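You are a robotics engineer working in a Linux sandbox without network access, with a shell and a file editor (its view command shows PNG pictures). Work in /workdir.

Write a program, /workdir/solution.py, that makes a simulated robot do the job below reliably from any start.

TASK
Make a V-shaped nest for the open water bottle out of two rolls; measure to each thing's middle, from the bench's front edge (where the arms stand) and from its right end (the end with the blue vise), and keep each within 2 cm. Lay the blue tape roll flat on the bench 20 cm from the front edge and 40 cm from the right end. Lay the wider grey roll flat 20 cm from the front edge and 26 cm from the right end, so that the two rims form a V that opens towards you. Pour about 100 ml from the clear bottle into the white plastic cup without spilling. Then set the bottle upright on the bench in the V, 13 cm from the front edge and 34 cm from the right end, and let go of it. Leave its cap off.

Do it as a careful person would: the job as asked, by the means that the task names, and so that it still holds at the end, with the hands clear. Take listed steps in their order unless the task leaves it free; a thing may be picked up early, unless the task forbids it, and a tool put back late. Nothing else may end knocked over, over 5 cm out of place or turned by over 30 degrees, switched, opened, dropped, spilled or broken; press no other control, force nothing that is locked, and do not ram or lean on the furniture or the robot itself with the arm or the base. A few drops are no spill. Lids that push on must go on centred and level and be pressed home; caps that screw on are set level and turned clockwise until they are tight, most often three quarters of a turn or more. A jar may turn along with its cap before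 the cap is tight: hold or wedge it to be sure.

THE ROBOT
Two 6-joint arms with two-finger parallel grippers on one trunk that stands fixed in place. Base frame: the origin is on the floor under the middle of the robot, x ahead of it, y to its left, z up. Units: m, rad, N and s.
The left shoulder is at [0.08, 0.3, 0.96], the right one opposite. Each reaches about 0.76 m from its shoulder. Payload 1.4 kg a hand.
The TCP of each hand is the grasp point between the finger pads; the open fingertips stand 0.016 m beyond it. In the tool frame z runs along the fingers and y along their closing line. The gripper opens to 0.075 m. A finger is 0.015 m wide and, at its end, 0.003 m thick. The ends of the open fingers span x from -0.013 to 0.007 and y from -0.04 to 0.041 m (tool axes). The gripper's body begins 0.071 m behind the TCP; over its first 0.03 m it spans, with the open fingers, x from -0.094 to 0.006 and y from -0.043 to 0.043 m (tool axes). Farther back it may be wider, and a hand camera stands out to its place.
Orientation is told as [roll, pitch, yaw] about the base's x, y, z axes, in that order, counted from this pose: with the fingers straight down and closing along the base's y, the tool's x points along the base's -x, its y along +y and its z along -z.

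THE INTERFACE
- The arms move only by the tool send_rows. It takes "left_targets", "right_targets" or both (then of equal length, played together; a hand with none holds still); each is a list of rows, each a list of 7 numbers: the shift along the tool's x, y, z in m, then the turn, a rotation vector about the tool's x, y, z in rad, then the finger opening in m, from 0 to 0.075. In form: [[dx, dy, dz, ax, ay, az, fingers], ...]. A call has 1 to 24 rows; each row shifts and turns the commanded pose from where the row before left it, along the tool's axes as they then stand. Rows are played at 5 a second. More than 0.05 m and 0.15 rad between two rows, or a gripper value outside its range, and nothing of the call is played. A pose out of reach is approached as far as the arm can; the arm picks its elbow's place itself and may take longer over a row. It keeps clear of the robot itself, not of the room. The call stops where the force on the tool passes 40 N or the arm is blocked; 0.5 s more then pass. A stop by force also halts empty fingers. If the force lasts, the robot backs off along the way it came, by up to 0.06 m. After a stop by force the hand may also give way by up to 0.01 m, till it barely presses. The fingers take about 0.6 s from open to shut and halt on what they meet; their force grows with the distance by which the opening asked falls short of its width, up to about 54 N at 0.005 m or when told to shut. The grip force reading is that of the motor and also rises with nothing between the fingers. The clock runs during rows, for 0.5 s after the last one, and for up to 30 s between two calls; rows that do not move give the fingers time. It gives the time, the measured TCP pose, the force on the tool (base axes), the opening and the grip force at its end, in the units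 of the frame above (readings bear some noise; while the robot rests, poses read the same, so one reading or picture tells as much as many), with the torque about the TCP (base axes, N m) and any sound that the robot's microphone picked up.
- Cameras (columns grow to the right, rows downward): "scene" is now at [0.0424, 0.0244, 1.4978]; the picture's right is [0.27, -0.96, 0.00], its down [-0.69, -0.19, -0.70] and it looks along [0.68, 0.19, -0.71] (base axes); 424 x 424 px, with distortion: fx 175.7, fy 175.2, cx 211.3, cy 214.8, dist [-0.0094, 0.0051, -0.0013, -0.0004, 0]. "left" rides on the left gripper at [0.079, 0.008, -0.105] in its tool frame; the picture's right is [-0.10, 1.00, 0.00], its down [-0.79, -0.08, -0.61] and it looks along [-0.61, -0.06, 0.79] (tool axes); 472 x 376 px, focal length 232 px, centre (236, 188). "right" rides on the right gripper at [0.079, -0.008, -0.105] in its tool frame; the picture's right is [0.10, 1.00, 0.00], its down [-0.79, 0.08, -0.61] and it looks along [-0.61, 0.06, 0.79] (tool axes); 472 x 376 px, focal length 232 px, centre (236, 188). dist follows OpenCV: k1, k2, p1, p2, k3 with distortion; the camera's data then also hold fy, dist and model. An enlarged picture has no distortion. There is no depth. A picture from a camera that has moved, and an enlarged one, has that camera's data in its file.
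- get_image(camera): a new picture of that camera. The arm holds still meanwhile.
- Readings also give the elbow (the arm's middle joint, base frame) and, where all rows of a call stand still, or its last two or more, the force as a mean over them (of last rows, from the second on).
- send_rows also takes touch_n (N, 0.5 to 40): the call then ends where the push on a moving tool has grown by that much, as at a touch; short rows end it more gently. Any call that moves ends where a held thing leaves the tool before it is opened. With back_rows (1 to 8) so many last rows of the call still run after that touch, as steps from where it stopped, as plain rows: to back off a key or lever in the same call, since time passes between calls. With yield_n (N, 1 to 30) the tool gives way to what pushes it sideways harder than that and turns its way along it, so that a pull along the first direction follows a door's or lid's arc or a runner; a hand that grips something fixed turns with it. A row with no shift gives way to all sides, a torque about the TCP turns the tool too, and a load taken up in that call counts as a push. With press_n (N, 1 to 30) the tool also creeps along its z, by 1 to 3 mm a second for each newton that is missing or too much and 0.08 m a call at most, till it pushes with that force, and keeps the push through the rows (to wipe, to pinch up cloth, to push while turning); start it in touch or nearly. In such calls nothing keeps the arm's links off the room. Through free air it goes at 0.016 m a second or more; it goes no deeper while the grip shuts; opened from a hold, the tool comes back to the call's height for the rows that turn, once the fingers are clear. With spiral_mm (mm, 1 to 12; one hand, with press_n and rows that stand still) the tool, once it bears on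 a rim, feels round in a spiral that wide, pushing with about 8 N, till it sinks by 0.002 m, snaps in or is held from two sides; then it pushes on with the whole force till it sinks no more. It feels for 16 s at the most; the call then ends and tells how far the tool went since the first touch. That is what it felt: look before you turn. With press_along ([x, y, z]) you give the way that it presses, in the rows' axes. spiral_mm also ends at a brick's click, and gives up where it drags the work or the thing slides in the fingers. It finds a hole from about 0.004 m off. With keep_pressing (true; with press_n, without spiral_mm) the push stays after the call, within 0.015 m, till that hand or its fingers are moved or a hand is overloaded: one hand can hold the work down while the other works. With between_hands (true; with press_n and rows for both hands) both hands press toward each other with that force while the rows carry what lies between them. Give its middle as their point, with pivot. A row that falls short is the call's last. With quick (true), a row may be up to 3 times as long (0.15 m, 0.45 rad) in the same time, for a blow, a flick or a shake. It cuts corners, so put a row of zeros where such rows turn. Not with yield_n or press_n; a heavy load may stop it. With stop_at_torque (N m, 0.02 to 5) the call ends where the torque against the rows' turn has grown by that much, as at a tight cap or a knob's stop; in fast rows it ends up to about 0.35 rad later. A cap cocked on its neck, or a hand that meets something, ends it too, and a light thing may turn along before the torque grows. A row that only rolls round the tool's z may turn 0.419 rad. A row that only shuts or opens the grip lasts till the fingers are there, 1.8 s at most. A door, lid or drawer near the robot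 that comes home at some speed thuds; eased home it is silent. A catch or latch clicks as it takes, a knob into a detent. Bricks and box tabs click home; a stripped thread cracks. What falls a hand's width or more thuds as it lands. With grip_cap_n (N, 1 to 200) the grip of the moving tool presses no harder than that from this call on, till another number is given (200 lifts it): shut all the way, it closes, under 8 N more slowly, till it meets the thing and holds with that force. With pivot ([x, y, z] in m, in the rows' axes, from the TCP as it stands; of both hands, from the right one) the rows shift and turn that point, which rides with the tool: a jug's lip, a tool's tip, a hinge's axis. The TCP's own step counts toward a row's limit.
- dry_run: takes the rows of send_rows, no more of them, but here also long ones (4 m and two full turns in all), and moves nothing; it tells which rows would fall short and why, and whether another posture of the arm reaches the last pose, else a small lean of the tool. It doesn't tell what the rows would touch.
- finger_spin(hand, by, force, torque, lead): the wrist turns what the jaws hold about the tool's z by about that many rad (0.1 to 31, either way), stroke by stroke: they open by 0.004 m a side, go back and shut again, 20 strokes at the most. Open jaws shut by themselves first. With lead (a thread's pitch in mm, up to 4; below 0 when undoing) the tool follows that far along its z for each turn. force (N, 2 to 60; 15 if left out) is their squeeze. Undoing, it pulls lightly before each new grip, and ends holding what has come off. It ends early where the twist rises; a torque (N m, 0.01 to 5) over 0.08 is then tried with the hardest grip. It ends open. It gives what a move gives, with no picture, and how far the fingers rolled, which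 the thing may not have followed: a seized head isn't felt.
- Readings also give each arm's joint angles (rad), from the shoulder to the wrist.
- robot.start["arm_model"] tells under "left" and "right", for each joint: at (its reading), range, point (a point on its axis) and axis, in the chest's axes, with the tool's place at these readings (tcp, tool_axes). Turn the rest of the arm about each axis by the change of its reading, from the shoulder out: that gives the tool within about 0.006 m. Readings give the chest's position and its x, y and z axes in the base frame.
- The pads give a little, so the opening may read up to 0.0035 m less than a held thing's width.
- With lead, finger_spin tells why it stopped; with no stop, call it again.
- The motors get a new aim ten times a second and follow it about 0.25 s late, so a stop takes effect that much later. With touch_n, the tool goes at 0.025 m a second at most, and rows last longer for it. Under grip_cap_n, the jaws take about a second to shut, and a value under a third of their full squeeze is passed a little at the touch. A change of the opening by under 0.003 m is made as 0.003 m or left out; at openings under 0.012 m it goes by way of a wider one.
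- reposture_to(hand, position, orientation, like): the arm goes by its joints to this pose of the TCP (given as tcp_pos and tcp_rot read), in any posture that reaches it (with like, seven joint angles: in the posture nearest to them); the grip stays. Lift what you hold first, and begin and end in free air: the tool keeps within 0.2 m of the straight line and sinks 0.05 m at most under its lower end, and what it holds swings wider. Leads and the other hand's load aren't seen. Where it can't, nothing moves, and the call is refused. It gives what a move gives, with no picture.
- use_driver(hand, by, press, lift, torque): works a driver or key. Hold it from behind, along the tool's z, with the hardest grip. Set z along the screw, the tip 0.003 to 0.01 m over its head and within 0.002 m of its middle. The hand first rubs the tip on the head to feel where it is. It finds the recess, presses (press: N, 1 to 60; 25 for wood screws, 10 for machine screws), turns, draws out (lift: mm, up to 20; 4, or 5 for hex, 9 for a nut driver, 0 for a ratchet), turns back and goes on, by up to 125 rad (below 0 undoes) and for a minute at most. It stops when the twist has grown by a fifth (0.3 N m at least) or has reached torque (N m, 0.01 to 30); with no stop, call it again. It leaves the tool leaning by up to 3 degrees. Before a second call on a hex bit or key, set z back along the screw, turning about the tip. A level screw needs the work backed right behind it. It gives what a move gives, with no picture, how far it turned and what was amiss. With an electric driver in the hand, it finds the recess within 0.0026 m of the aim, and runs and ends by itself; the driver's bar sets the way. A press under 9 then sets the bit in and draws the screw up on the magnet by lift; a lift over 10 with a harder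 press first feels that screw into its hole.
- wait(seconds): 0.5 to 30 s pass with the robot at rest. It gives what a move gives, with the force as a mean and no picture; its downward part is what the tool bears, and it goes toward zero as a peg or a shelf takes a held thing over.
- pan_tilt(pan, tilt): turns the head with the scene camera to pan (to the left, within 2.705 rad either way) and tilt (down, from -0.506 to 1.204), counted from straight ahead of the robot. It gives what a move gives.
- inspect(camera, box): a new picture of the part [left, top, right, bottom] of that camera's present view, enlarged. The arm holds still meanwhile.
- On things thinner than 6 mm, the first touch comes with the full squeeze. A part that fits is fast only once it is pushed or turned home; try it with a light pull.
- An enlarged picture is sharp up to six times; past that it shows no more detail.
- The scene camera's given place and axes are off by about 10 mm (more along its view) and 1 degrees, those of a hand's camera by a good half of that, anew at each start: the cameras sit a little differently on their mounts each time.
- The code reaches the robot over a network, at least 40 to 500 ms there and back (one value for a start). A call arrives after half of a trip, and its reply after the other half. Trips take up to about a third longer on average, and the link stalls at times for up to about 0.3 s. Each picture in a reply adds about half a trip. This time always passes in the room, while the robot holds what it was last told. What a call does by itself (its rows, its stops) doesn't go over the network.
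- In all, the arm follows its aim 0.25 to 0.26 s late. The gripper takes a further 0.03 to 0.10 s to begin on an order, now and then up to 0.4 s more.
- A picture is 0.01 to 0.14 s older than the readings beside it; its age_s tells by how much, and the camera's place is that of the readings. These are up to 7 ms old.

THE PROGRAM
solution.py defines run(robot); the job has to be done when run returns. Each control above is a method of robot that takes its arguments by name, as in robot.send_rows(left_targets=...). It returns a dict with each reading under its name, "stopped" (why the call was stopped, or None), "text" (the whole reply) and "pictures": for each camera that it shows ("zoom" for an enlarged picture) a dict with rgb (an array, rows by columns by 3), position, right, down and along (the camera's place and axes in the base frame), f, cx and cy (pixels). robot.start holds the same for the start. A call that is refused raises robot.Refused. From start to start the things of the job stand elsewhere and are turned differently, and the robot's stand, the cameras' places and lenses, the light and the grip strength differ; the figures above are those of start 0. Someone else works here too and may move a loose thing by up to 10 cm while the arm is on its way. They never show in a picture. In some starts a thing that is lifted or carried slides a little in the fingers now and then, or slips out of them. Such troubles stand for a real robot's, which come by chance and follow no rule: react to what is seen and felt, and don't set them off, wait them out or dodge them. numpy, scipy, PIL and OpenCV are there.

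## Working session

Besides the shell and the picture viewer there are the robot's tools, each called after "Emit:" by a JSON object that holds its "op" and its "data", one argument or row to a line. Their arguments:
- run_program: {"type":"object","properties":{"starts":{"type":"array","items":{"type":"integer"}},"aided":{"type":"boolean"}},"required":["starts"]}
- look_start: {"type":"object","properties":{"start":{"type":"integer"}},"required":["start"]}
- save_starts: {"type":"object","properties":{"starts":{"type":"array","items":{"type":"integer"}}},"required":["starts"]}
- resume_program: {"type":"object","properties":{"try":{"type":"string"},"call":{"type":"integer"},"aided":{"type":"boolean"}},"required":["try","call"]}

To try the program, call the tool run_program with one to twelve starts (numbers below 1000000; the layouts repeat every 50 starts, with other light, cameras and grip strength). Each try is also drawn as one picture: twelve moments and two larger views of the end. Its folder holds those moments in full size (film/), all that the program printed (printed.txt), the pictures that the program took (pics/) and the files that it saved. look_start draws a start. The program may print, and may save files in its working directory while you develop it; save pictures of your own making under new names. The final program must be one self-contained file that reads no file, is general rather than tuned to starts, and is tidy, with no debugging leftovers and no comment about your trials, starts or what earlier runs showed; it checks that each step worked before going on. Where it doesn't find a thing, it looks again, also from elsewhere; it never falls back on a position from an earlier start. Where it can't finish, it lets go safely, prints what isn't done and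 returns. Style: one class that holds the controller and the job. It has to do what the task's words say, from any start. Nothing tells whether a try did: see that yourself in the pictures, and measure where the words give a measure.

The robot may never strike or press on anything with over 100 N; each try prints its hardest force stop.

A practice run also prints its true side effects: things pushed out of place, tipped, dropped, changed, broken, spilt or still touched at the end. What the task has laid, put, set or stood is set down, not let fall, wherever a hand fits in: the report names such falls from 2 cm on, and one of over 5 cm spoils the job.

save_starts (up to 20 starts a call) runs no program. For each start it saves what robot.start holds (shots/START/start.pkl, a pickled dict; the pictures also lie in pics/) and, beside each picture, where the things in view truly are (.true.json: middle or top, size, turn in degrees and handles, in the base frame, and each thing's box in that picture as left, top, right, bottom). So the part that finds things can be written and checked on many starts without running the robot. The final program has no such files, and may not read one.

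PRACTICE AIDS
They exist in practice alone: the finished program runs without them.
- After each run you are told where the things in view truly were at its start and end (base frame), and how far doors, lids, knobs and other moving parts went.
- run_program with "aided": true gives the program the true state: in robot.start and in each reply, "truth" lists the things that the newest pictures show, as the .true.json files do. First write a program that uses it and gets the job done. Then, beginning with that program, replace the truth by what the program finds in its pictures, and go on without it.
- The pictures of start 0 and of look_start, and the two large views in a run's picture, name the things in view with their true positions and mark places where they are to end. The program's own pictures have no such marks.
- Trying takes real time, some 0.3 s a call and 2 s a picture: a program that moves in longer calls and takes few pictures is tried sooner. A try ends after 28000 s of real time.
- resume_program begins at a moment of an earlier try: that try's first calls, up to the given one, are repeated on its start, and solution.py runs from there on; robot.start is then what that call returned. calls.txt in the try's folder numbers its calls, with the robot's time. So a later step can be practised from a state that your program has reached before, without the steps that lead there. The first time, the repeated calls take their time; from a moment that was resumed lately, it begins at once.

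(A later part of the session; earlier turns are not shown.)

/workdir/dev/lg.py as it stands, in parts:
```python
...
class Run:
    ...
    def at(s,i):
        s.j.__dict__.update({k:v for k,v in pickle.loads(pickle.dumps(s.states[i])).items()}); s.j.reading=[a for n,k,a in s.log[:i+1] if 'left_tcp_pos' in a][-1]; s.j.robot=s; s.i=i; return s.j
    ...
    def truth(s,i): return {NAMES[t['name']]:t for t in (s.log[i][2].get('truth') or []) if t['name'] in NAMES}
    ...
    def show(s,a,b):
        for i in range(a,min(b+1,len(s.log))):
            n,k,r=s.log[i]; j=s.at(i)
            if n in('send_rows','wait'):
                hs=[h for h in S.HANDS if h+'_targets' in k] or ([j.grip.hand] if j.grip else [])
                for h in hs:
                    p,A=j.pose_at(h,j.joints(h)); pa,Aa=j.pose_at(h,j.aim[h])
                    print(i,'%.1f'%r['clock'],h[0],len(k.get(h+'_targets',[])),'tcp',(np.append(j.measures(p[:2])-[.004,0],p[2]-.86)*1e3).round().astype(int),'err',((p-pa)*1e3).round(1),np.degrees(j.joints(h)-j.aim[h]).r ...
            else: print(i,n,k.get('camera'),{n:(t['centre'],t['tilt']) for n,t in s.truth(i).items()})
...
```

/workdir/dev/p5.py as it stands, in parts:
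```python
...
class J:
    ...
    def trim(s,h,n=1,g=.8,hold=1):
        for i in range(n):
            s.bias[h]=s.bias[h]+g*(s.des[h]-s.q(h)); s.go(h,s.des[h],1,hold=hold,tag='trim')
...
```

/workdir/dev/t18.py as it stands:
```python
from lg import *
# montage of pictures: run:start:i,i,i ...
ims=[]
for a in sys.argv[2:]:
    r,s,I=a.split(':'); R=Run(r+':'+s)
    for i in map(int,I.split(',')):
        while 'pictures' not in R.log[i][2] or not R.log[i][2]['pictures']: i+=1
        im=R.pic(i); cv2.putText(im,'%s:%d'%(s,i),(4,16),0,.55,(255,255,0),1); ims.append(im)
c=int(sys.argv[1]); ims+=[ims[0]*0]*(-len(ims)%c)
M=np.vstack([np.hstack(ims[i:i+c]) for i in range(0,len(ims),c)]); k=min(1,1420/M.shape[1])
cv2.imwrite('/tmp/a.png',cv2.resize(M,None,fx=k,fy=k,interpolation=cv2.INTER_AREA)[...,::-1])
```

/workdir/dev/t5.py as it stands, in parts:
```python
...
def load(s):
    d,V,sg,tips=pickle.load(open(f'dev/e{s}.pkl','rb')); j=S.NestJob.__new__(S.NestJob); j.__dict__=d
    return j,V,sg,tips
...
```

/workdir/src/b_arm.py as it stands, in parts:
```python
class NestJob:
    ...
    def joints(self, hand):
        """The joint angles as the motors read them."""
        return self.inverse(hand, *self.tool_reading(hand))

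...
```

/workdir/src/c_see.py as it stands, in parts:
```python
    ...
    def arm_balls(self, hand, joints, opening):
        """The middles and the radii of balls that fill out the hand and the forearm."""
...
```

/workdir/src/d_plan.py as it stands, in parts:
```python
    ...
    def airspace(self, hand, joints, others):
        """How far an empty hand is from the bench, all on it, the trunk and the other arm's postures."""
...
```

```bash
cd /workdir && python - <<'E'
import sys,re; sys.path.insert(0,'dev')
from lg import *
from collections import Counter
for a in ('013:209','013:200','013:208','013:225','013:211','013:202'):
    R=Run(a); C={}
    for i,(nm,k,r) in enumerate(R.log):
        if nm in('send_rows','wait'):
            for l in r['text'].split('\n'):
                if l and not re.match(r'(clock|left_|right_|chest|head)',l): C.setdefault(re.sub(r'[\d.]+','#',l)[:230],[]).append(i)
    print(a,C)
R=Run('013:200')
for i in (580,581,584,585,586,592,593,594): print(i,np.array(R.log[i][1]['left_targets']).sum(0)*1e3,R.log[i][2]['left_joint angles'],R.log[i][2]['left_tcp_rot'])
E
```

```text
013:209 {"left joints allow a turn about the tool's z of: [#, -#]": [1, 2, 3, 6, 9, 12, 15, 18, 27, 28, 29, 30, 33, 34, 35, 36, 38, 39, 41, 42, 44, 46, 47, 50, 51, 52, 54, 55, 56, 58, 59, 60, 61, 62, 63, 64, 65, 68, 69, 70, 71, 72, 73, 74, 75, 80, 81, 89, 90, 92, 93, 94, 95, 96, 97, 100, 101, 106, 107, 115, 116, 117, 118, 119, 120, 123, 124, 126, 127, 128, 129, 130, 131, 132, 134, 135, 137, 139, 142, 143, 144, 146, 147, 148, 150, 151, 153, 154, 156, 157, 158, 159, 160, 161, 162, 163, 166, 167, 168, 169, 170, 171, 172, 173, 174, 177, 178, 179, 180, 181, 182, 183, 184], "right joints allow a turn about the tool's z of: [#, -#]": [1, 2, 3, 6, 9, 12, 15, 18, 21, 24, 25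, 77, 78, 83, 84, 86, 87, 103, 104, 109, 110, 112, 113], "left joints allow a turn about the tool's z of: [#, #]": [21], "left hand out of reach, approached as far as the arm can: row # (row #: the arm can't take that pose from this posture; short by # m and # rad)": [177]}
013:200 {"left joints allow a turn about the tool's z of: [#, -#]": [1, 2, 3, 6, 9, 12, 15, 18, 27, 28, 29, 32, 33, 34, 36, 37, 39, 40, 42, 44, 47, 48, 49, 51, 52, 53, 55, 56, 57, 58, 59, 62, 63, 64, 65, 66, 67, 68, 69, 74, 75, 83, 84, 87, 88, 89, 90, 92, 93, 94, 96, 97, 99, 101, 102, 105, 106, 107, 109, 110, 111, 112, 113, 114, 115, 116, 119, 120, 121, 122, 123, 124, 125, 126, 127, 130, 131, 132, 133, 134, 135, 136, 137, 142, 143, 151, 152, 155, 157, 158, 160, 161, 163, 165, 166, 167, 170, 171, 173, 174, 176, 177, 179, 180, 182, 183, 184, 185, 186, 189, 190, 191, 192, 193, 194, 195, 196, 197, 200, 201, 202, 203, 204, 205, 206, 207, 212, 213, 218, 219, 277, 278, 283, 284, 291, 292, 297, 298, 305, 306, 311, 312, 319, 320, 325, 326, 333, 334, 339, 340, 347, 348, 353, 354, 361, 362, 367, 368, 375, 376, 381, 382, 389, 390, 395, 396, 403, 404, 409, 410, 418, 419, 420, 421, 422, 425, 427, 428, 430, 431, 433, 435, 436, 439, 440, 441, 443, 444, 445, 447, 448, 449, 451, 452, 454, 455, 457, 458, 461, 462, 463, 464, 465, 469, 472, 475, 478, 481, 484, 487, 490, 493, 496, 503, 511, 512, 513, 514, 522, 523, 524, 526, 527, 528, 530, 531, 532, 534, 535, 536, 538, 539, 540, 542, 543, 544, 545, 546, 547, 548, 549, 552, 553, 554, 555, 556, 557, 558, 559, 562, 563, 564, 565, 566, 567, 568, 569, 570, 573, 574, 575, 576, 577, 578, 579, 580, 581, 584, 585, 586, 587, 588, 589, 592, 593, 594, 595, 596, 597, 598, 599], "right joints allow a turn about the tool's z of: [#, -#]": [1, 2, 3, 6, 9, 12, 15, 18, 21, 24, 25, 71, 72, 77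, 78, 80, 81, 139, 140, 145, 146, 148, 149, 209, 210, 215, 216, 221, 222, 223, 224, 225, 228, 229, 230, 232, 233, 235, 236, 238, 240, 241, 244, 245, 247, 248, 250, 251, 252, 253, 254, 255, 256, 257, 260, 261, 262, 263, 264, 265, 266, 267, 268, 271, 272, 273, 274, 275, 276, 280, 281, 286, 287, 294, 295, 300, 301, 308, 309, 314, 315, 322, 323, 328, 329, 336, 337, 342, 343, 350, 351, 356, 357, 364, 365, 370, 371, 378, 379, 384, 385, 392, 393, 398, 399, 406, 407, 412, 413, 415, 416, 518, 519], "left joints allow a turn about the tool's z of: [#, #]": [21], "left hand out of reach, approached as far as the arm can: row # (row #: the arm can't take that pose from this posture; short by # m and # rad)": [592]}
013:208 {"left joints allow a turn about the tool's z of: [#, -#]": [1, 2, 3, 6, 9, 12, 15, 18, 27, 28, 29, 30, 33, 34, 36, 37, 39, 40, 42, 44, 45, 46, 47, 48, 49, 52, 53, 54, 55, 56, 57, 58, 59, 62, 63], "right joints allow a turn about the tool's z of: [#, -#]": [1, 2, 3, 6, 9, 12, 15, 18, 21, 24, 25], "left joints allow a turn about the tool's z of: [#, #]": [21]}
013:225 {"left joints allow a turn about the tool's z of: [#, -#]": [1, 2, 3, 6, 9, 12, 15, 18, 28, 31, 32, 34, 35, 36, 37, 38, 39, 41, 42, 43, 44, 45, 46, 47, 48, 51, 52, 57, 58, 63, 64, 69, 70, 71, 72, 73, 76, 77, 79, 80, 81, 82, 83, 84, 86, 87, 89, 91, 92, 95, 96, 98, 99, 100, 101, 102, 103, 104, 105, 108, 109, 110, 111, 112, 113, 114, 115, 116, 119, 120, 121, 122, 123, 124, 125, 126, 127, 130, 131, 132, 133, 134, 135, 136, 137, 140, 141, 142, 143, 144, 145, 146, 147, 152, 153, 158, 159, 164, 165, 166, 167, 170, 171, 172, 173, 174, 176, 177, 178, 179, 180, 182, 183, 185, 187, 188, 191, 192, 193, 195, 196, 197, 199, 200, 201, 203, 204, 205, 207, 208, 210, 211, 212, 213, 214, 215, 216, 217, 220, 221, 222, 223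, 224, 225, 226, 227, 230, 231, 232, 233, 234, 235, 236, 237, 242, 243, 248, 249, 254, 255, 256, 257, 258, 261, 263, 264, 265, 266, 267, 268, 269, 271, 272, 274, 276, 277, 278, 281, 282, 283, 285, 286, 287, 289, 290, 291, 293, 294, 295, 297, 298, 299, 300, 301, 302, 303, 306, 307, 308, 309, 310, 311, 312, 313, 314, 317, 318, 319, 320, 321, 322, 323, 324, 329, 330, 335, 336, 338, 339, 340, 391, 392, 397, 398, 403, 404, 409, 410, 411, 412, 413, 414, 417, 418, 419, 421, 422, 423, 424, 426, 427, 429, 431, 432, 435, 436, 438, 439, 441, 442, 444, 445, 448, 449, 450, 451, 455, 458, 461, 464, 467, 470, 473, 476, 479, 486, 494, 495, 496, 497, 505, 506, 507, 509, 510, 511, 513, 514, 515, 517, 518, 519, 521, 522, 523, 525, 526, 527, 528, 529, 532, 533, 534, 535, 536, 537, 538, 539, 540, 543, 544, 545, 546, 547, 548, 551, 552, 553, 554, 555, 556, 557, 558, 561, 562, 563, 564, 565, 566, 567, 570, 571, 572, 573, 574, 575, 576, 577, 582, 583, 588, 589], "right joints allow a turn about the tool's z of: [#, -#]": [1, 2, 3, 6, 9, 12, 15, 18, 21, 24, 25, 54, 55, 60, 61, 66, 67, 149, 150, 155, 156, 161, 162, 239, 240, 245, 246, 251, 252, 326, 327, 332, 333, 342, 343, 344, 345, 346, 349, 350, 351, 353, 354, 356, 357, 359, 361, 362, 365, 366, 368, 369, 371, 372, 373, 376, 377, 378, 379, 380, 381, 382, 385, 386, 387, 388, 389, 390, 394, 395, 400, 401, 406, 407, 501, 502, 579, 580, 585, 586], "left joints allow a turn about the tool's z of: [#, #]": [21, 27]}
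013:211 {"left joints allow a turn about the tool's z of: [#, -#]": [1, 2, 3, 6, 9, 12, 15, 18, 27, 28, 31, 33, 34, 35, 36, 37, 38, 39, 41, 42, 44, 46, 49, 50, 51, 53, 54, 55, 57, 58, 59, 61, 62, 63, 65, 66, 67, 69, 70, 71, 74, 75, 76, 77, 78, 79, 80, 81, 82, 85, 86, 87, 88, 89, 90, 91, 92, 97, 98, 106, 107, 110, 112, 113, 115, 116, 118, 120, 121, 124, 125, 127, 128, 130, 131, 133, 134, 135, 136, 137, 138, 139, 140, 143, 144, 145, 146, 147, 148, 149, 150, 153, 154, 155, 156, 157, 158, 159, 160, 165, 166, 171, 172, 243, 244, 249, 250, 255, 256, 310, 311, 316, 317, 322, 323, 398, 399, 404, 405, 413, 414, 417, 419, 420, 422, 423, 425, 427, 428, 429, 430, 433, 434, 436, 437, 439, 440, 442, 443, 445, 446, 447, 448, 449, 450, 451, 452, 455, 456, 457, 458, 459, 460, 461, 464, 465, 466, 467, 468, 469, 470, 471, 472, 475, 476, 477, 478, 479, 480, 481, 482, 485, 486, 487, 488, 489, 490, 491, 492, 497, 498, 506, 507, 510, 511, 513, 514, 515, 516, 517, 519, 520, 522, 524, 525, 528, 530, 531, 532, 533, 534, 535, 536, 537, 540, 541, 542, 543, 544, 545, 546, 547, 548, 551, 552, 553, 554, 555, 558, 559, 560, 561, 562, 563, 564, 565, 566, 569, 570, 571, 572, 573, 574, 575, 576, 577, 580, 581, 582, 583, 584, 585, 586, 587, 592, 593, 601, 602, 603, 606, 607, 609, 610, 612, 613, 615, 617, 618, 619, 622, 623, 625, 626, 628, 629, 631, 632, 635, 636, 637, 638, 642, 645, 648, 651, 654, 657, 660, 663, 666, 674, 675, 676, 677, 685, 686, 687, 689, 690, 691, 693, 694, 695, 697, 698, 699, 701, 702, 704, 705, 706, 707, 708, 709, 710, 711, 714, 715, 716, 717, 718, 719, 720, 721, 722, 725, 726, 727, 728, 729, 730, 733, 734, 735, 736, 737, 738, 739, 740, 745, 746], "right joints allow a turn about the tool's z of: [#, -#]": [1, 2, 3, 6, 9, 12, 15, 18, 21, 24, 25, 94, 95, 100, 101, 103, 104, 162, 163, 168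, 169, 174, 175, 178, 179, 181, 182, 183, 185, 186, 188, 190, 191, 192, 195, 197, 198, 199, 200, 201, 202, 203, 204, 207, 208, 209, 210, 211, 212, 213, 214, 217, 218, 219, 220, 221, 222, 223, 226, 227, 228, 229, 230, 231, 232, 233, 234, 237, 238, 239, 240, 241, 242, 246, 247, 252, 253, 258, 259, 260, 263, 264, 266, 267, 268, 269, 271, 272, 274, 276, 277, 278, 281, 283, 284, 285, 286, 287, 288, 289, 290, 293, 294, 295, 296, 297, 298, 299, 300, 301, 304, 305, 306, 307, 308, 309, 313, 314, 319, 320, 325, 326, 329, 331, 332, 334, 335, 337, 339, 340, 343, 344, 346, 347, 349, 350, 352, 353, 354, 355, 356, 357, 358, 359, 362, 363, 364, 365, 366, 367, 368, 371, 372, 373, 374, 375, 376, 377, 378, 381, 382, 383, 384, 385, 386, 387, 388, 389, 392, 393, 394, 395, 396, 397, 401, 402, 407, 408, 410, 411, 494, 495, 500, 501, 503, 504, 589, 590, 595, 596, 598, 599, 681, 682, 742, 743, 748, 749], "left joints allow a turn about the tool's z of: [#, #]": [21]}
013:202 {"left joints allow a turn about the tool's z of: [#, -#]": [1, 2, 3, 6, 9, 12, 15, 18, 27, 28, 31, 32, 33, 34, 36, 37, 39, 40, 42, 44, 45, 46, 49, 50, 52, 53, 55, 56, 58, 59, 60, 61, 62, 63, 64, 65, 68, 69, 70, 71, 72, 73, 76, 77, 78, 79, 80, 81, 82, 83, 88, 89, 97, 98, 101, 103, 104, 106, 107, 109, 111, 112, 115, 116, 117, 119, 120, 121, 123, 124, 125, 127, 128, 129, 131, 132, 133, 135, 136, 138, 139, 140, 141, 142, 143, 144, 145, 148, 149, 150, 151, 152, 153, 154, 155, 160, 161, 166, 167, 216, 217, 222, 223, 228, 229, 230, 280, 281, 286, 287, 295, 296, 299, 301, 302, 304, 305, 307, 309, 310, 311, 314, 315, 317, 318, 321, 322, 323, 324, 328, 331, 334, 337, 340, 343, 346, 353, 360, 368, 369, 370, 371, 379, 380, 381, 383, 384, 385, 387, 388, 389, 391, 392, 393, 395, 396, 397, 399, 400, 401, 402, 403, 404, 405, 406, 409, 410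, 411, 412, 413, 414, 415, 416, 417, 420, 421, 422, 423, 424, 425, 426, 427, 428, 431, 432, 433, 434, 435, 436, 437, 438, 439, 442, 443, 444, 445, 446, 447, 450, 451, 452, 453, 454, 455, 456, 457, 462, 463], "right joints allow a turn about the tool's z of: [#, -#]": [1, 2, 3, 6, 9, 12, 15, 18, 21, 24, 25, 85, 86, 91, 92, 94, 95, 157, 158, 163, 164, 169, 170, 173, 175, 176, 178, 179, 181, 183, 184, 187, 189, 190, 191, 192, 193, 194, 195, 196, 199, 200, 201, 202, 203, 204, 205, 206, 207, 210, 211, 212, 213, 214, 215, 219, 220, 225, 226, 232, 233, 236, 238, 239, 241, 242, 244, 246, 247, 250, 251, 252, 254, 255, 257, 258, 259, 260, 263, 264, 265, 266, 267, 268, 269, 270, 271, 274, 275, 276, 277, 278, 279, 283, 284, 289, 290, 292, 293, 375, 376, 459, 460, 465, 466], "left joints allow a turn about the tool's z of: [#, #]": [21]}
580 [ 9.256 -0.07   0.986  0.002  0.249 -0.003  0.   ] [0.51, 0.382, 0.0, 2.07, -0.745, 1.555, -0.014] [0.08, -1.434, -0.607]
581 [ 48.963  -0.485  -6.125   1.372 139.086  -1.66    0.   ] [0.511, 0.389, 0.0, 2.084, -0.738, 1.555, -0.012] [0.054, -1.407, -0.581]
584 [ -73.395    0.649    1.818   -1.286 -159.857    1.988    0.   ] [0.511, 0.361, 0.0, 2.051, -0.703, 1.555, -0.01] [0.065, -1.433, -0.591]
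585 [12.187 -2.181  2.765  3.862 13.445 -0.03   0.   ] [0.515, 0.363, 0.0, 2.047, -0.712, 1.559, -0.012] [0.077, -1.444, -0.606]
586 [11.553  1.12   1.496 -1.081 21.687  1.316  0.   ] [0.513, 0.386, 0.0, 2.049, -0.717, 1.557, -0.01] [0.061, -1.424, -0.588]
592 [  0.   0.   0.   0.   0.   0. 450.] [0.513, 0.414, 0.0, 2.054, -0.742, 1.557, -0.012] [0.059, -1.414, -0.587]
593 [ -9.757  -0.501 -18.774   1.338 -32.841  -0.243 225.   ] [0.515, 0.403, 0.0, 2.183, -0.874, 1.559, -0.012] [0.07, -1.429, -0.597]
594 [-16.058   0.131 -15.903   0.961 -37.457   0.988 225.   ] [0.511, 0.325, 0.0, 2.248, -0.901, 1.557, -0.012] [0.098, -1.468, -0.625]
```

```bash
cd /workdir && python - <<'E'
import sys,re; sys.path.insert(0,'dev')
from lg import *
for a,i in (('013:209',177),('013:200',592)):
    R=Run(a); print([l for l in R.log[i][2]['text'].split('\n') if 'reach' in l]); j=R.at(i)
    print(j.command['left'],j.aim['left'],j.trim['left'], 'air',j.airspace('right',j.joints('right'),j.joints('left')))
    m,r=j.arm_balls('left',j.joints('left'),.075); n,s=j.arm_balls('right',j.joints('right'),0); print((np.linalg.norm(m[:,None]-n,axis=2)-r[:,None]-s).min())
R=Run('013:200')
for i in range(574,590): 
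    j=R.at(i); 
    if R.log[i][0]=='send_rows': print(i,np.degrees(j.command['left']-j.aim['left']).round(1),np.degrees(j.joints('left')-j.command['left']).round(1),j.load['left'])
    else: print(i,R.truth(i).get('bottle',{}).get('centre'),R.truth(i).get('bottle',{}).get('tilt'))
E
python dev/t18.py 4 013:200:571,572,582,590 013:209:140,155,164,165
```

```text
["left hand out of reach, approached as far as the arm can: row 1 (row 1: the arm can't take that pose from this posture; short by 0.0 m and 0.052 rad)"]
[-0.769  0.81   1.02   0.599  0.403 -0.369] [-0.76   0.809  1.019  0.575  0.399 -0.371] [-0.005  0.007 -0.008  0.032  0.     0.006] air 0.05110170844769018
0.09779387257867556
["left hand out of reach, approached as far as the arm can: row 1 (row 1: the arm can't take that pose from this posture; short by 0.0 m and 0.052 rad)"]
[-0.511  0.441  2.063 -0.723 -0.013  0.012] [-0.512  0.419  2.063 -0.758 -0.014  0.014] [ 0.     0.013 -0.01   0.044  0.005  0.002] air 0.04920154062394593
0.114252591368195
574 [ 0.2 -0.3 -1.3 -3.6  0.   0.2] [-0.2  0.8  1.   3.6 -0.  -0.1] 4.0
575 [ 0.2 -0.7 -1.  -3.6  0.   0.1] [-0.1  1.1  0.7  3.6  0.   0. ] 4.0
576 [ 0.2 -1.  -0.7 -3.6  0.   0. ] [-0.1  1.5  0.9  3.4 -0.1  0.1] 4.0
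577 [ 0.1 -1.4 -0.9 -3.5  0.1 -0.1] [-0.1  1.6  1.1  3.4 -0.1  0.2] 4.0
578 [ 0.1 -1.6 -1.  -3.4  0.1 -0.2] [-0.1  1.7  1.3  3.3 -0.2  0.3] 4.0
579 [ 0.1 -1.6 -1.2 -3.3  0.2 -0.3] [-0.   1.7  1.4  3.4 -0.4  0.4] 4.0
580 [ 0.1 -1.6 -1.2 -3.3  0.2 -0.3] [-0.1  0.5  0.9  3.7 -0.3  0.3] 4.0
581 [ 0.1 -0.1  0.1  1.8  0.2 -0.3] [-0.1 -1.1  0.4 -0.6 -0.2  0.2] 0.0
582 [0.539, 0.03, 0.967] 1
583 [0.539, 0.03, 0.967] 1
584 [ 0.1 -2.6 -2.3 -2.4  0.2 -0.3] [-0.2  1.6  1.8  3.  -0.1  0.1] 4.0
585 [-0.  -1.6 -1.5 -3.4  0.2 -0.3] [-0.1  0.1  1.5  3.4 -0.1  0.2] 4.0
586 [ 0.1 -0.4 -1.5 -3.4  0.1 -0.2] [-0.1  0.2  1.6  3.1 -0.1  0. ] 4.0
587 [ 0.1 -0.3 -1.6 -3.1  0.1 -0.1] [-0.1  0.2  1.6  3.  -0.1 -0.1] 4.0
588 [ 0.1 -0.3 -1.3 -3.1  0.1 -0.1] [-0.1  0.3  1.   3.5 -0.  -0.1] 4.0
589 [ 0.1  1.2  0.   2.   0.1 -0.1] [-0.1 -1.5 -0.4 -1.1 -0.1 -0. ] 0.0
```

View /tmp/a.png

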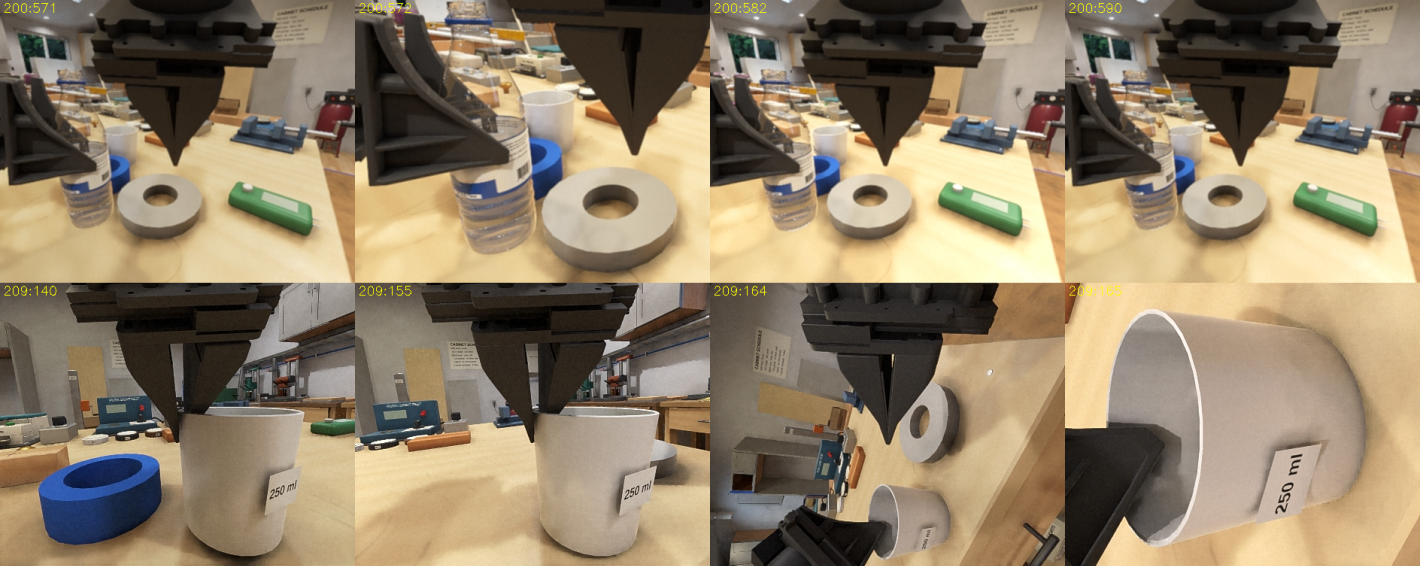

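```bash
cd /workdir; cat src/a_head.py src/b_arm.py
```

```text
"""Lay two rolls as a V, pour 100 ml from the bottle into the cup, stand the bottle in the V.

The hand cameras survey the bench first; that also tells how far each arm truly lies from its
readings. Then one hand works while the camera of the other watches and measures.
Lengths are in metres and angles in radians, in the base frame.
"""
from contextlib import suppress
from functools import partial
from itertools import combinations, islice, product
from types import SimpleNamespace

import cv2
import numpy as np
from scipy import ndimage, sparse
from scipy.optimize import minimize
from scipy.sparse import csgraph
from scipy.sparse.linalg import splu
from scipy.spatial import cKDTree
from scipy.spatial.transform import Rotation

# The job. Places are (from the bench's front edge, from its right end).
GOALS = {"tape": (0.20, 0.40), "grey": (0.20, 0.26), "bottle": (0.13, 0.34)}
TOLERANCE = 0.02
CUP_LEEWAY = 0.05
POUR_ML, ENOUGH_ML = 100.0, 85.0

# The bench and the things on it.
BENCH_Z = 0.86
LIPPING = 0.004  # the strip on the top's front edge, which the measures leave out
MAP_SHAPE, MAP_STEP = (125, 250), 0.004
CLUTTER_HEIGHT = 0.045
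THINGS = ("tape", "grey", "cup", "bottle")
RADIUS = {"tape": 0.056, "grey": 0.070, "cup": 0.041, "bottle": 0.032}
HEIGHT = {"tape": 0.036, "grey": 0.022, "cup": 0.085, "bottle": 0.213}
REACH = {"tape": 0.685, "grey": 0.655, "cup": 0.728, "bottle": 0.745}
# Circles that show as edges: radius, height, and whether the far half shows too from above.
CIRCLES = {
    "tape": [(0.056, 0.036, True), (0.038, 0.036, True), (0.056, 0.0, False)],
    "grey": [(0.070, 0.022, True), (0.028, 0.022, True), (0.070, 0.0, False)],
    "cup": [(0.0408, 0.085, True), (0.0365, 0.0, False)],
    "bottle": [(0.0322, 0.0595, False), (0.0322, 0.1095, False), (0.030, 0.0005, False),
               (0.016, 0.197, False)],
}
# Flanks that show as edges: radius and height at their lower and at their upper end.
FLANKS = {
    "tape": [(0.056, 0.0, 0.056, 0.036)],
    "grey": [(0.070, 0.0, 0.070, 0.022)],
    "cup": [(0.0365, 0.0, 0.0412, 0.085)],
    "bottle": [(0.032, 0.01, 0.032, 0.06), (0.032, 0.06, 0.032, 0.11), (0.032, 0.11, 0.032, 0.14)],
}

# How each thing is held. Rolls and cup are pinched by the wall, at a radius, no deeper than a depth
# and along no more than a chord. Then the jaws' opening before, their width (give or take) and
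# force on it, its weight, the tool's pitches in degrees (best first), and the way in (back, up).
FROM_ABOVE = ((0.04, 0.065), (0.0, 0.055), (0.0, 0.033), (0.0, 0.0))
FROM_BEHIND = ((0.085, 0.025), (0.06, 0.0), (0.035, 0.0), (0.0, 0.0))
HOLDS = {
    "tape": SimpleNamespace(wall=0.045, depth=0.027, chord=0.04, opening=0.05,
                            width=0.023, give=0.007, force=40, weight=1.0,
                            pitches=(42, 35, 48, 28, 53, 57), way=FROM_ABOVE),
    "grey": SimpleNamespace(wall=0.048, depth=0.019, chord=0.036, opening=0.07,
                            width=0.044, give=0.008, force=50, weight=1.5,
                            pitches=(32, 40, 25, 47), way=FROM_ABOVE),
    "cup": SimpleNamespace(wall=0.038, depth=0.025, chord=0.04, opening=0.04,
                           width=0.007, give=0.0055, force=20, weight=0.2,
                           pitches=(45, 52, 36, 58, 64, 70, 76), way=FROM_ABOVE),
    "bottle": SimpleNamespace(wall=0.0, opening=0.075,
                              width=0.0625, give=0.0045, force=40, weight=4.0,
                              pitches=(80, 73, 66, 58, 50), way=FROM_BEHIND),
}
FIRST_TILT, MOST_TILT = 56.0, 88.0
CUP_FLOOR, CUP_INSIDE, CUP_FLARE = 0.003, 0.035, 0.055
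LEVELS = np.arange(CUP_FLOOR, 0.06, 0.00025)
LIFT = 0.014
MOUTH_HEIGHT = 0.16
BOTTLE_BALLS = np.array([[0.02, 0.035], [0.05, 0.034], [0.08, 0.034], [0.11, 0.034], [0.138, 0.032],
                         [0.162, 0.023], [0.182, 0.016], [0.199, 0.018]])
ROOM = 0.008
MOVE_COST = 1.5

# The arms. Joints: swing, shoulder, elbow, wrist pitch, wrist yaw, roll.
HANDS = ("left", "right")
OTHER = {"left": "right", "right": "left"}
SIDE = {"left": 1.0, "right": -1.0}
BASE = {hand: np.array([0.06, 0.3 * SIDE[hand], 0.96]) for hand in HANDS}
JOINT_MIN = np.array([-1.4, -1.5, 0.3, -1.53, -1.53, -2.05])
JOINT_MAX = np.array([1.4, 2.05, 3.05, 1.53, 1.53, 2.05])
STIFFNESS = np.array([80.0, 80.0, 80.0, 10.0, 10.0, 10.0])
FRICTION = np.radians([0.2, 0.5, 0.55, 0.5, 0.2, 0.25])
OPEN = 0.075
EX, EY, EZ = AXES = np.eye(3)
SKEW = np.cross(AXES[:, None], AXES)
FINGERS_AHEAD = np.array([[0.0, 0.0, 1.0], [0.0, 1.0, 0.0], [-1.0, 0.0, 0.0]])
# Balls that fill out the hand, in tool axes: x, y, z, radius. A finger's y counts from its pad.
FINGER_BALLS = np.array([
    [-0.003, 0.002, 0.009, 0.008], [-0.005, 0.003, -0.003, 0.011], [-0.005, 0.005, -0.018, 0.012],
    [-0.026, 0.004, -0.016, 0.012], [-0.004, 0.007, -0.038, 0.013], [-0.025, 0.006, -0.038, 0.013],
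    [-0.046, 0.006, -0.036, 0.013], [-0.066, 0.007, -0.046, 0.012], [-0.001, 0.012, -0.064, 0.014],
    [-0.028, 0.012, -0.064, 0.015], [-0.055, 0.012, -0.064, 0.015], [-0.082, 0.012, -0.061, 0.016]])
PALM_BALLS = np.array(
    [[x, y, -0.088, 0.019] for x in (-0.01, -0.046, -0.082) for y in (-0.028, 0.0, 0.028)]
    + [[-0.044, 0.0, z, 0.038] for z in (-0.13, -0.165, -0.2)])
CAMERA_BALLS = np.array([[0.04, 0.0, -0.11, 0.012], [0.082, 0.0, -0.11, 0.02]])

# An arm's faults, and how large they may be: joint offsets, its camera's shift and turn, its shift.
FAULT_SPREAD = np.array([0.01] * 3 + [0.04] * 3 + [0.007] * 3 + [0.01] * 3 + [0.012, 0.005, 0.005])
PLAY_SPREAD = 0.005
ANCHOR = np.array([-0.4, 0.0, 1.2])

# Postures of the right arm, mirrored for the left, that look at the bench from above it.
SURVEY = np.array([
    [0.10, -0.26, 1.48, 1.34, 0.48, 0.16],
    [0.60, -0.33, 1.29, 1.42, 0.00, 0.23],
    [0.42, -0.22, 1.06, 1.39, -0.41, -0.83],
    [0.85, -0.24, 1.35, 1.38, -0.70, -1.77],
    [0.10, 0.45, 0.95, 0.55, 0.00, -0.60],
    [0.03, 0.10, 0.88, 1.42, 1.02, 1.08],
    [0.10, -0.15, 0.65, 1.42, 0.65, 1.88],
])


class NestJob:
    """The controller and the job."""

    def __init__(self, robot):
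        self.robot = robot
        self.reading = robot.start
        self.random = np.random.default_rng(0)
        self.opening = dict.fromkeys(HANDS, OPEN)
        self.load = dict.fromkeys(HANDS, 0.0)
        self.aim, self.command, self.slack, self.trim, self.mount = {}, {}, {}, {}, {}
        for hand in HANDS:
            self.take_over(hand)
            tcp, axes = self.tool_reading(hand)
            picture = robot.start["pictures"][hand]
            lens = np.array([picture["right"], picture["down"], picture["along"]]).T
            self.mount[hand] = (axes.T @ (picture["position"] - tcp),
                                Rotation.from_matrix(axes.T @ lens).as_matrix())
        self.fault = {hand: np.zeros(15) for hand in HANDS}
        self.bench = np.zeros(3)
        self.place, self.final = {}, {}
        self.cup_home, self.cup_leeway = None, CUP_LEEWAY
        self.grip = None
        self.poured = 0.0

    # ------------------------------------------------------------------ kinematics

    @staticmethod
    def about(axis, angle):
        """Rotation matrices about unit axes."""
        skew, angle = axis.dot(SKEW), np.asarray(angle)[..., None, None]
        return AXES + np.sin(angle) * skew + (1 - np.cos(angle)) * (skew @ skew)

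    def turn(self, vector):
        """Rotation matrices of rotation vectors."""
        angle = np.linalg.norm(vector, axis=-1)
        return self.about(vector / (angle[..., None] + 1e-15), angle)

    def attitude(self, heading, pitch):
        """Tool axes with level jaws; at pitch 0 the fingers point straight down."""
        return self.about(EZ, heading) @ self.about(EY, np.pi / 2 - pitch) @ FINGERS_AHEAD

    def forward(self, hand, joints):
        """The TCP, the tool's axes, the elbow and the wrist at these joint angles."""
        swing, shoulder, bend, pitch, yaw, roll = np.moveaxis(joints, -1, 0)
        axes = self.about(EZ, swing)
        point = BASE[hand] + axes @ [0.02, 0, 0]
        axes = axes @ self.about(EY, shoulder)
        elbow = point + axes @ [0, 0, 0.264]
        axes = axes @ self.about(EY, bend - np.pi / 2)
        wrist = elbow + axes @ [0.245, 0, 0.06]
        axes = axes @ self.about(EY, pitch)
        point = wrist + axes @ [0.074, 0, 0]
        axes = axes @ self.about(EZ, yaw) @ self.about(EX, roll)
        return point + axes @ [0.1663, 0, -0.044], axes @ FINGERS_AHEAD, elbow, wrist

    def inverse(self, hand, tcp, axes):
        """Joint angles for a tool pose; out of reach, the elbow comes out straight or folded."""
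        x, y, z = np.moveaxis(tcp - axes @ [0.044, 0, 0.1663] - BASE[hand], -1, 0)
        swing = np.arctan2(y, x)
        rest = self.about(EZ, -swing) @ axes @ FINGERS_AHEAD.T
        yaw = np.arcsin(np.clip(rest[..., 1, 0], -1, 1))
        slope = np.arctan2(-rest[..., 2, 0], rest[..., 0, 0])
        rest = self.about(EZ, -yaw) @ self.about(EY, -slope) @ rest
        roll = np.arctan2(rest[..., 2, 1], rest[..., 1, 1])
        out = np.hypot(x, y) - 0.02 - 0.074 * np.cos(slope)
        rise = z + 0.074 * np.sin(slope)
        upper, lower = 0.264, np.hypot(0.245, 0.06)
        knee = np.arccos(np.clip((out ** 2 + rise ** 2 - upper ** 2 - lower ** 2)
                                 / (2 * upper * lower), -1, 1))
        shoulder = (np.arctan2(out, rise)
                    - np.arctan2(lower * np.sin(knee), upper + lower * np.cos(knee)))
        bend = knee + np.arctan2(0.06, 0.245)
        return np.stack([swing, shoulder, bend, slope - shoulder - bend + np.pi / 2, yaw, roll], -1)

    def tool_reading(self, hand):
        turned = Rotation.from_euler("xyz", self.reading[hand + "_tcp_rot"]).as_matrix()
        return np.array(self.reading[hand + "_tcp_pos"]), turned @ np.diag([-1.0, 1.0, -1.0])

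    def joints(self, hand):
        """The joint angles as the motors read them."""
        return self.inverse(hand, *self.tool_reading(hand))

    def pose_at(self, hand, joints):
        """Where the tool truly is when the motors read these angles."""
        tcp, axes = self.forward(hand, joints + self.fault[hand][:6])[:2]
        return tcp + self.fault[hand][12:], axes

    def joints_for(self, hand, tcp, axes):
        """What the motors must read for the tool to be truly at this pose."""
        return self.inverse(hand, tcp - self.fault[hand][12:], axes) - self.fault[hand][:6]

    def sag(self, hand, joints):
        """How far each joint gives for a newton of weight in the hand."""
        probes = joints[..., None, :] + 1e-5 * np.eye(7, 6, -1)
        height = self.forward(hand, probes)[0][..., 2]
        return (height[..., 1:] - height[..., :1]) / 1e-5 / STIFFNESS

    # ------------------------------------------------------------------ motion

    def take_over(self, hand):
        """Go on from where the arm is, as the robot does after a stop."""
        self.aim[hand] = self.command[hand] = self.joints(hand)
        self.slack[hand], self.trim[hand] = np.zeros(6), np.zeros(6)

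    def rows_along(self, hand, path, load):
        """Rows that lead the soft joints along a path, allowing for friction and for the load."""
        commands = [self.command[hand]]
        loads = np.linspace(self.load[hand], load, len(path) + 1)[1:]
        for aim, lift in zip(path, loads[:, None] * self.sag(hand, path)):
            step = aim - self.aim[hand]
            self.slack[hand] = np.clip(self.slack[hand] + step / 0.003, -1, 1)
            if not load:
                self.trim[hand] = self.trim[hand] * np.exp(-np.abs(step).max() / 0.2)
            self.aim[hand] = aim
            lead = FRICTION * self.slack[hand] + self.trim[hand] + lift
            commands.append(np.clip(aim + lead, JOINT_MIN, JOINT_MAX))
        self.command[hand], self.load[hand] = commands[-1], load
        while True:
            tcp, axes = self.forward(hand, np.array(commands))[:2]
            shifts = np.einsum("nji,nj->ni", axes[:-1], np.diff(tcp, axis=0))
            turns = Rotation.from_matrix(axes[:-1].transpose(0, 2, 1) @ axes[1:]).as_rotvec()
            size = np.maximum(np.linalg.norm(shifts, axis=1) / 0.048,
                              np.linalg.norm(turns, axis=1) / 0.145)
            if size.max() < 1:
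                return np.hstack([shifts, turns]).tolist()
            at = size.argmax()
            commands.insert(at + 1, (commands[at] + commands[at + 1]) / 2)

    def play(self, paths, load=None, rest=1, **options):
        """Lead each hand along its joint path; `load` is the weight it carries by the end."""
        rows = {hand: self.rows_along(hand, np.atleast_2d(path),
                                      self.load[hand] if load is None else load)
                for hand, path in paths.items()}
        count = max(map(len, rows.values())) + rest
        for hand, steps in rows.items():
            steps += [[0.0] * 6] * (count - len(steps))
            rows[hand] = [step + [float(self.opening[hand])] for step in steps]
        for first in range(0, count, 24):
            self.reading = self.robot.send_rows(
                **{hand + "_targets": rows[hand][first:first + 24] for hand in rows}, **options)
            if self.reading["stopped"]:
                for hand in rows:
                    self.take_over(hand)
                    self.load[hand] = 0.0
                raise RuntimeError("the move was stopped: %s" % self.reading["stopped"])

    def swing(self, hand, goal, pace=0.03):
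        """A path straight in the joints, with the tool going about `pace` a row."""
        start = self.aim[hand]
        tcp, axes = self.forward(hand, np.linspace(start, goal, 9))[:2]
        travel = np.linalg.norm(np.diff(tcp, axis=0), axis=1).sum()
        turned = Rotation.from_matrix(axes[:-1].transpose(0, 2, 1) @ axes[1:]).magnitude().sum()
        count = int(max(travel, turned / 3.5, np.abs(goal - start).max() / 3.5) / pace) + 1
        return np.linspace(start, goal, count + 1)[1:]

    def line(self, hand, tcp, axes, pace):
        """A path along which the tool goes straight to a pose, about `pace` a row."""
        start, facing = self.pose_at(hand, self.aim[hand])
        twist = Rotation.from_matrix(axes @ facing.T).as_rotvec()
        count = int(max(np.linalg.norm(tcp - start), np.linalg.norm(twist) / 4) / pace) + 1
        share = np.linspace(0, 1, count + 1)[1:, None]
        return self.joints_for(hand, start + share * (tcp - start),
                               self.turn(share * twist) @ facing)

    def correct(self, hand):
        """Add most of what the joints lack to their next commands."""
        lack = self.aim[hand] - self.joints(hand)
        self.trim[hand] = np.clip(self.trim[hand] + 0.8 * lack, -0.05, 0.05)

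    def lag(self, hand):
        """How far the tool is from where it was sent."""
        return self.pose_at(hand, self.joints(hand))[0] - self.pose_at(hand, self.aim[hand])[0]

    def settle(self, hand, within):
        """Nudge the arm in free air until the tool is where it should be."""
        for _ in range(5):
            if (np.linalg.norm(self.lag(hand)) < within
                    and np.abs(self.aim[hand] - self.joints(hand)).max() < 8 * within):
                return
            self.correct(hand)
            self.play({hand: self.aim[hand]})

    def creep(self, hand, path, stride=4):
        """Follow a path closely, correcting the joints every few rows."""
        for first in range(0, len(path), stride):
            if first:
                self.correct(hand)
            self.play({hand: path[first:first + stride]})

    def travel(self, hand, goal):
        """Take an empty hand to a posture through free air."""
        if np.abs(goal - self.aim[hand]).max() > 1e-6:
            self.play({hand: self.swing(hand, self.route(hand, goal))}, rest=0)
            self.play({hand: self.swing(hand, goal)}, rest=2)
            if np.abs(self.joints(hand) - goal).max() > 0.12:
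                self.take_over(hand)
                raise RuntimeError("the %s arm fell short of its aim" % hand)

    def set_jaws(self, hand, opening, **options):
        self.opening[hand] = opening
        self.play({hand: self.aim[hand]}, rest=5, **options)
```

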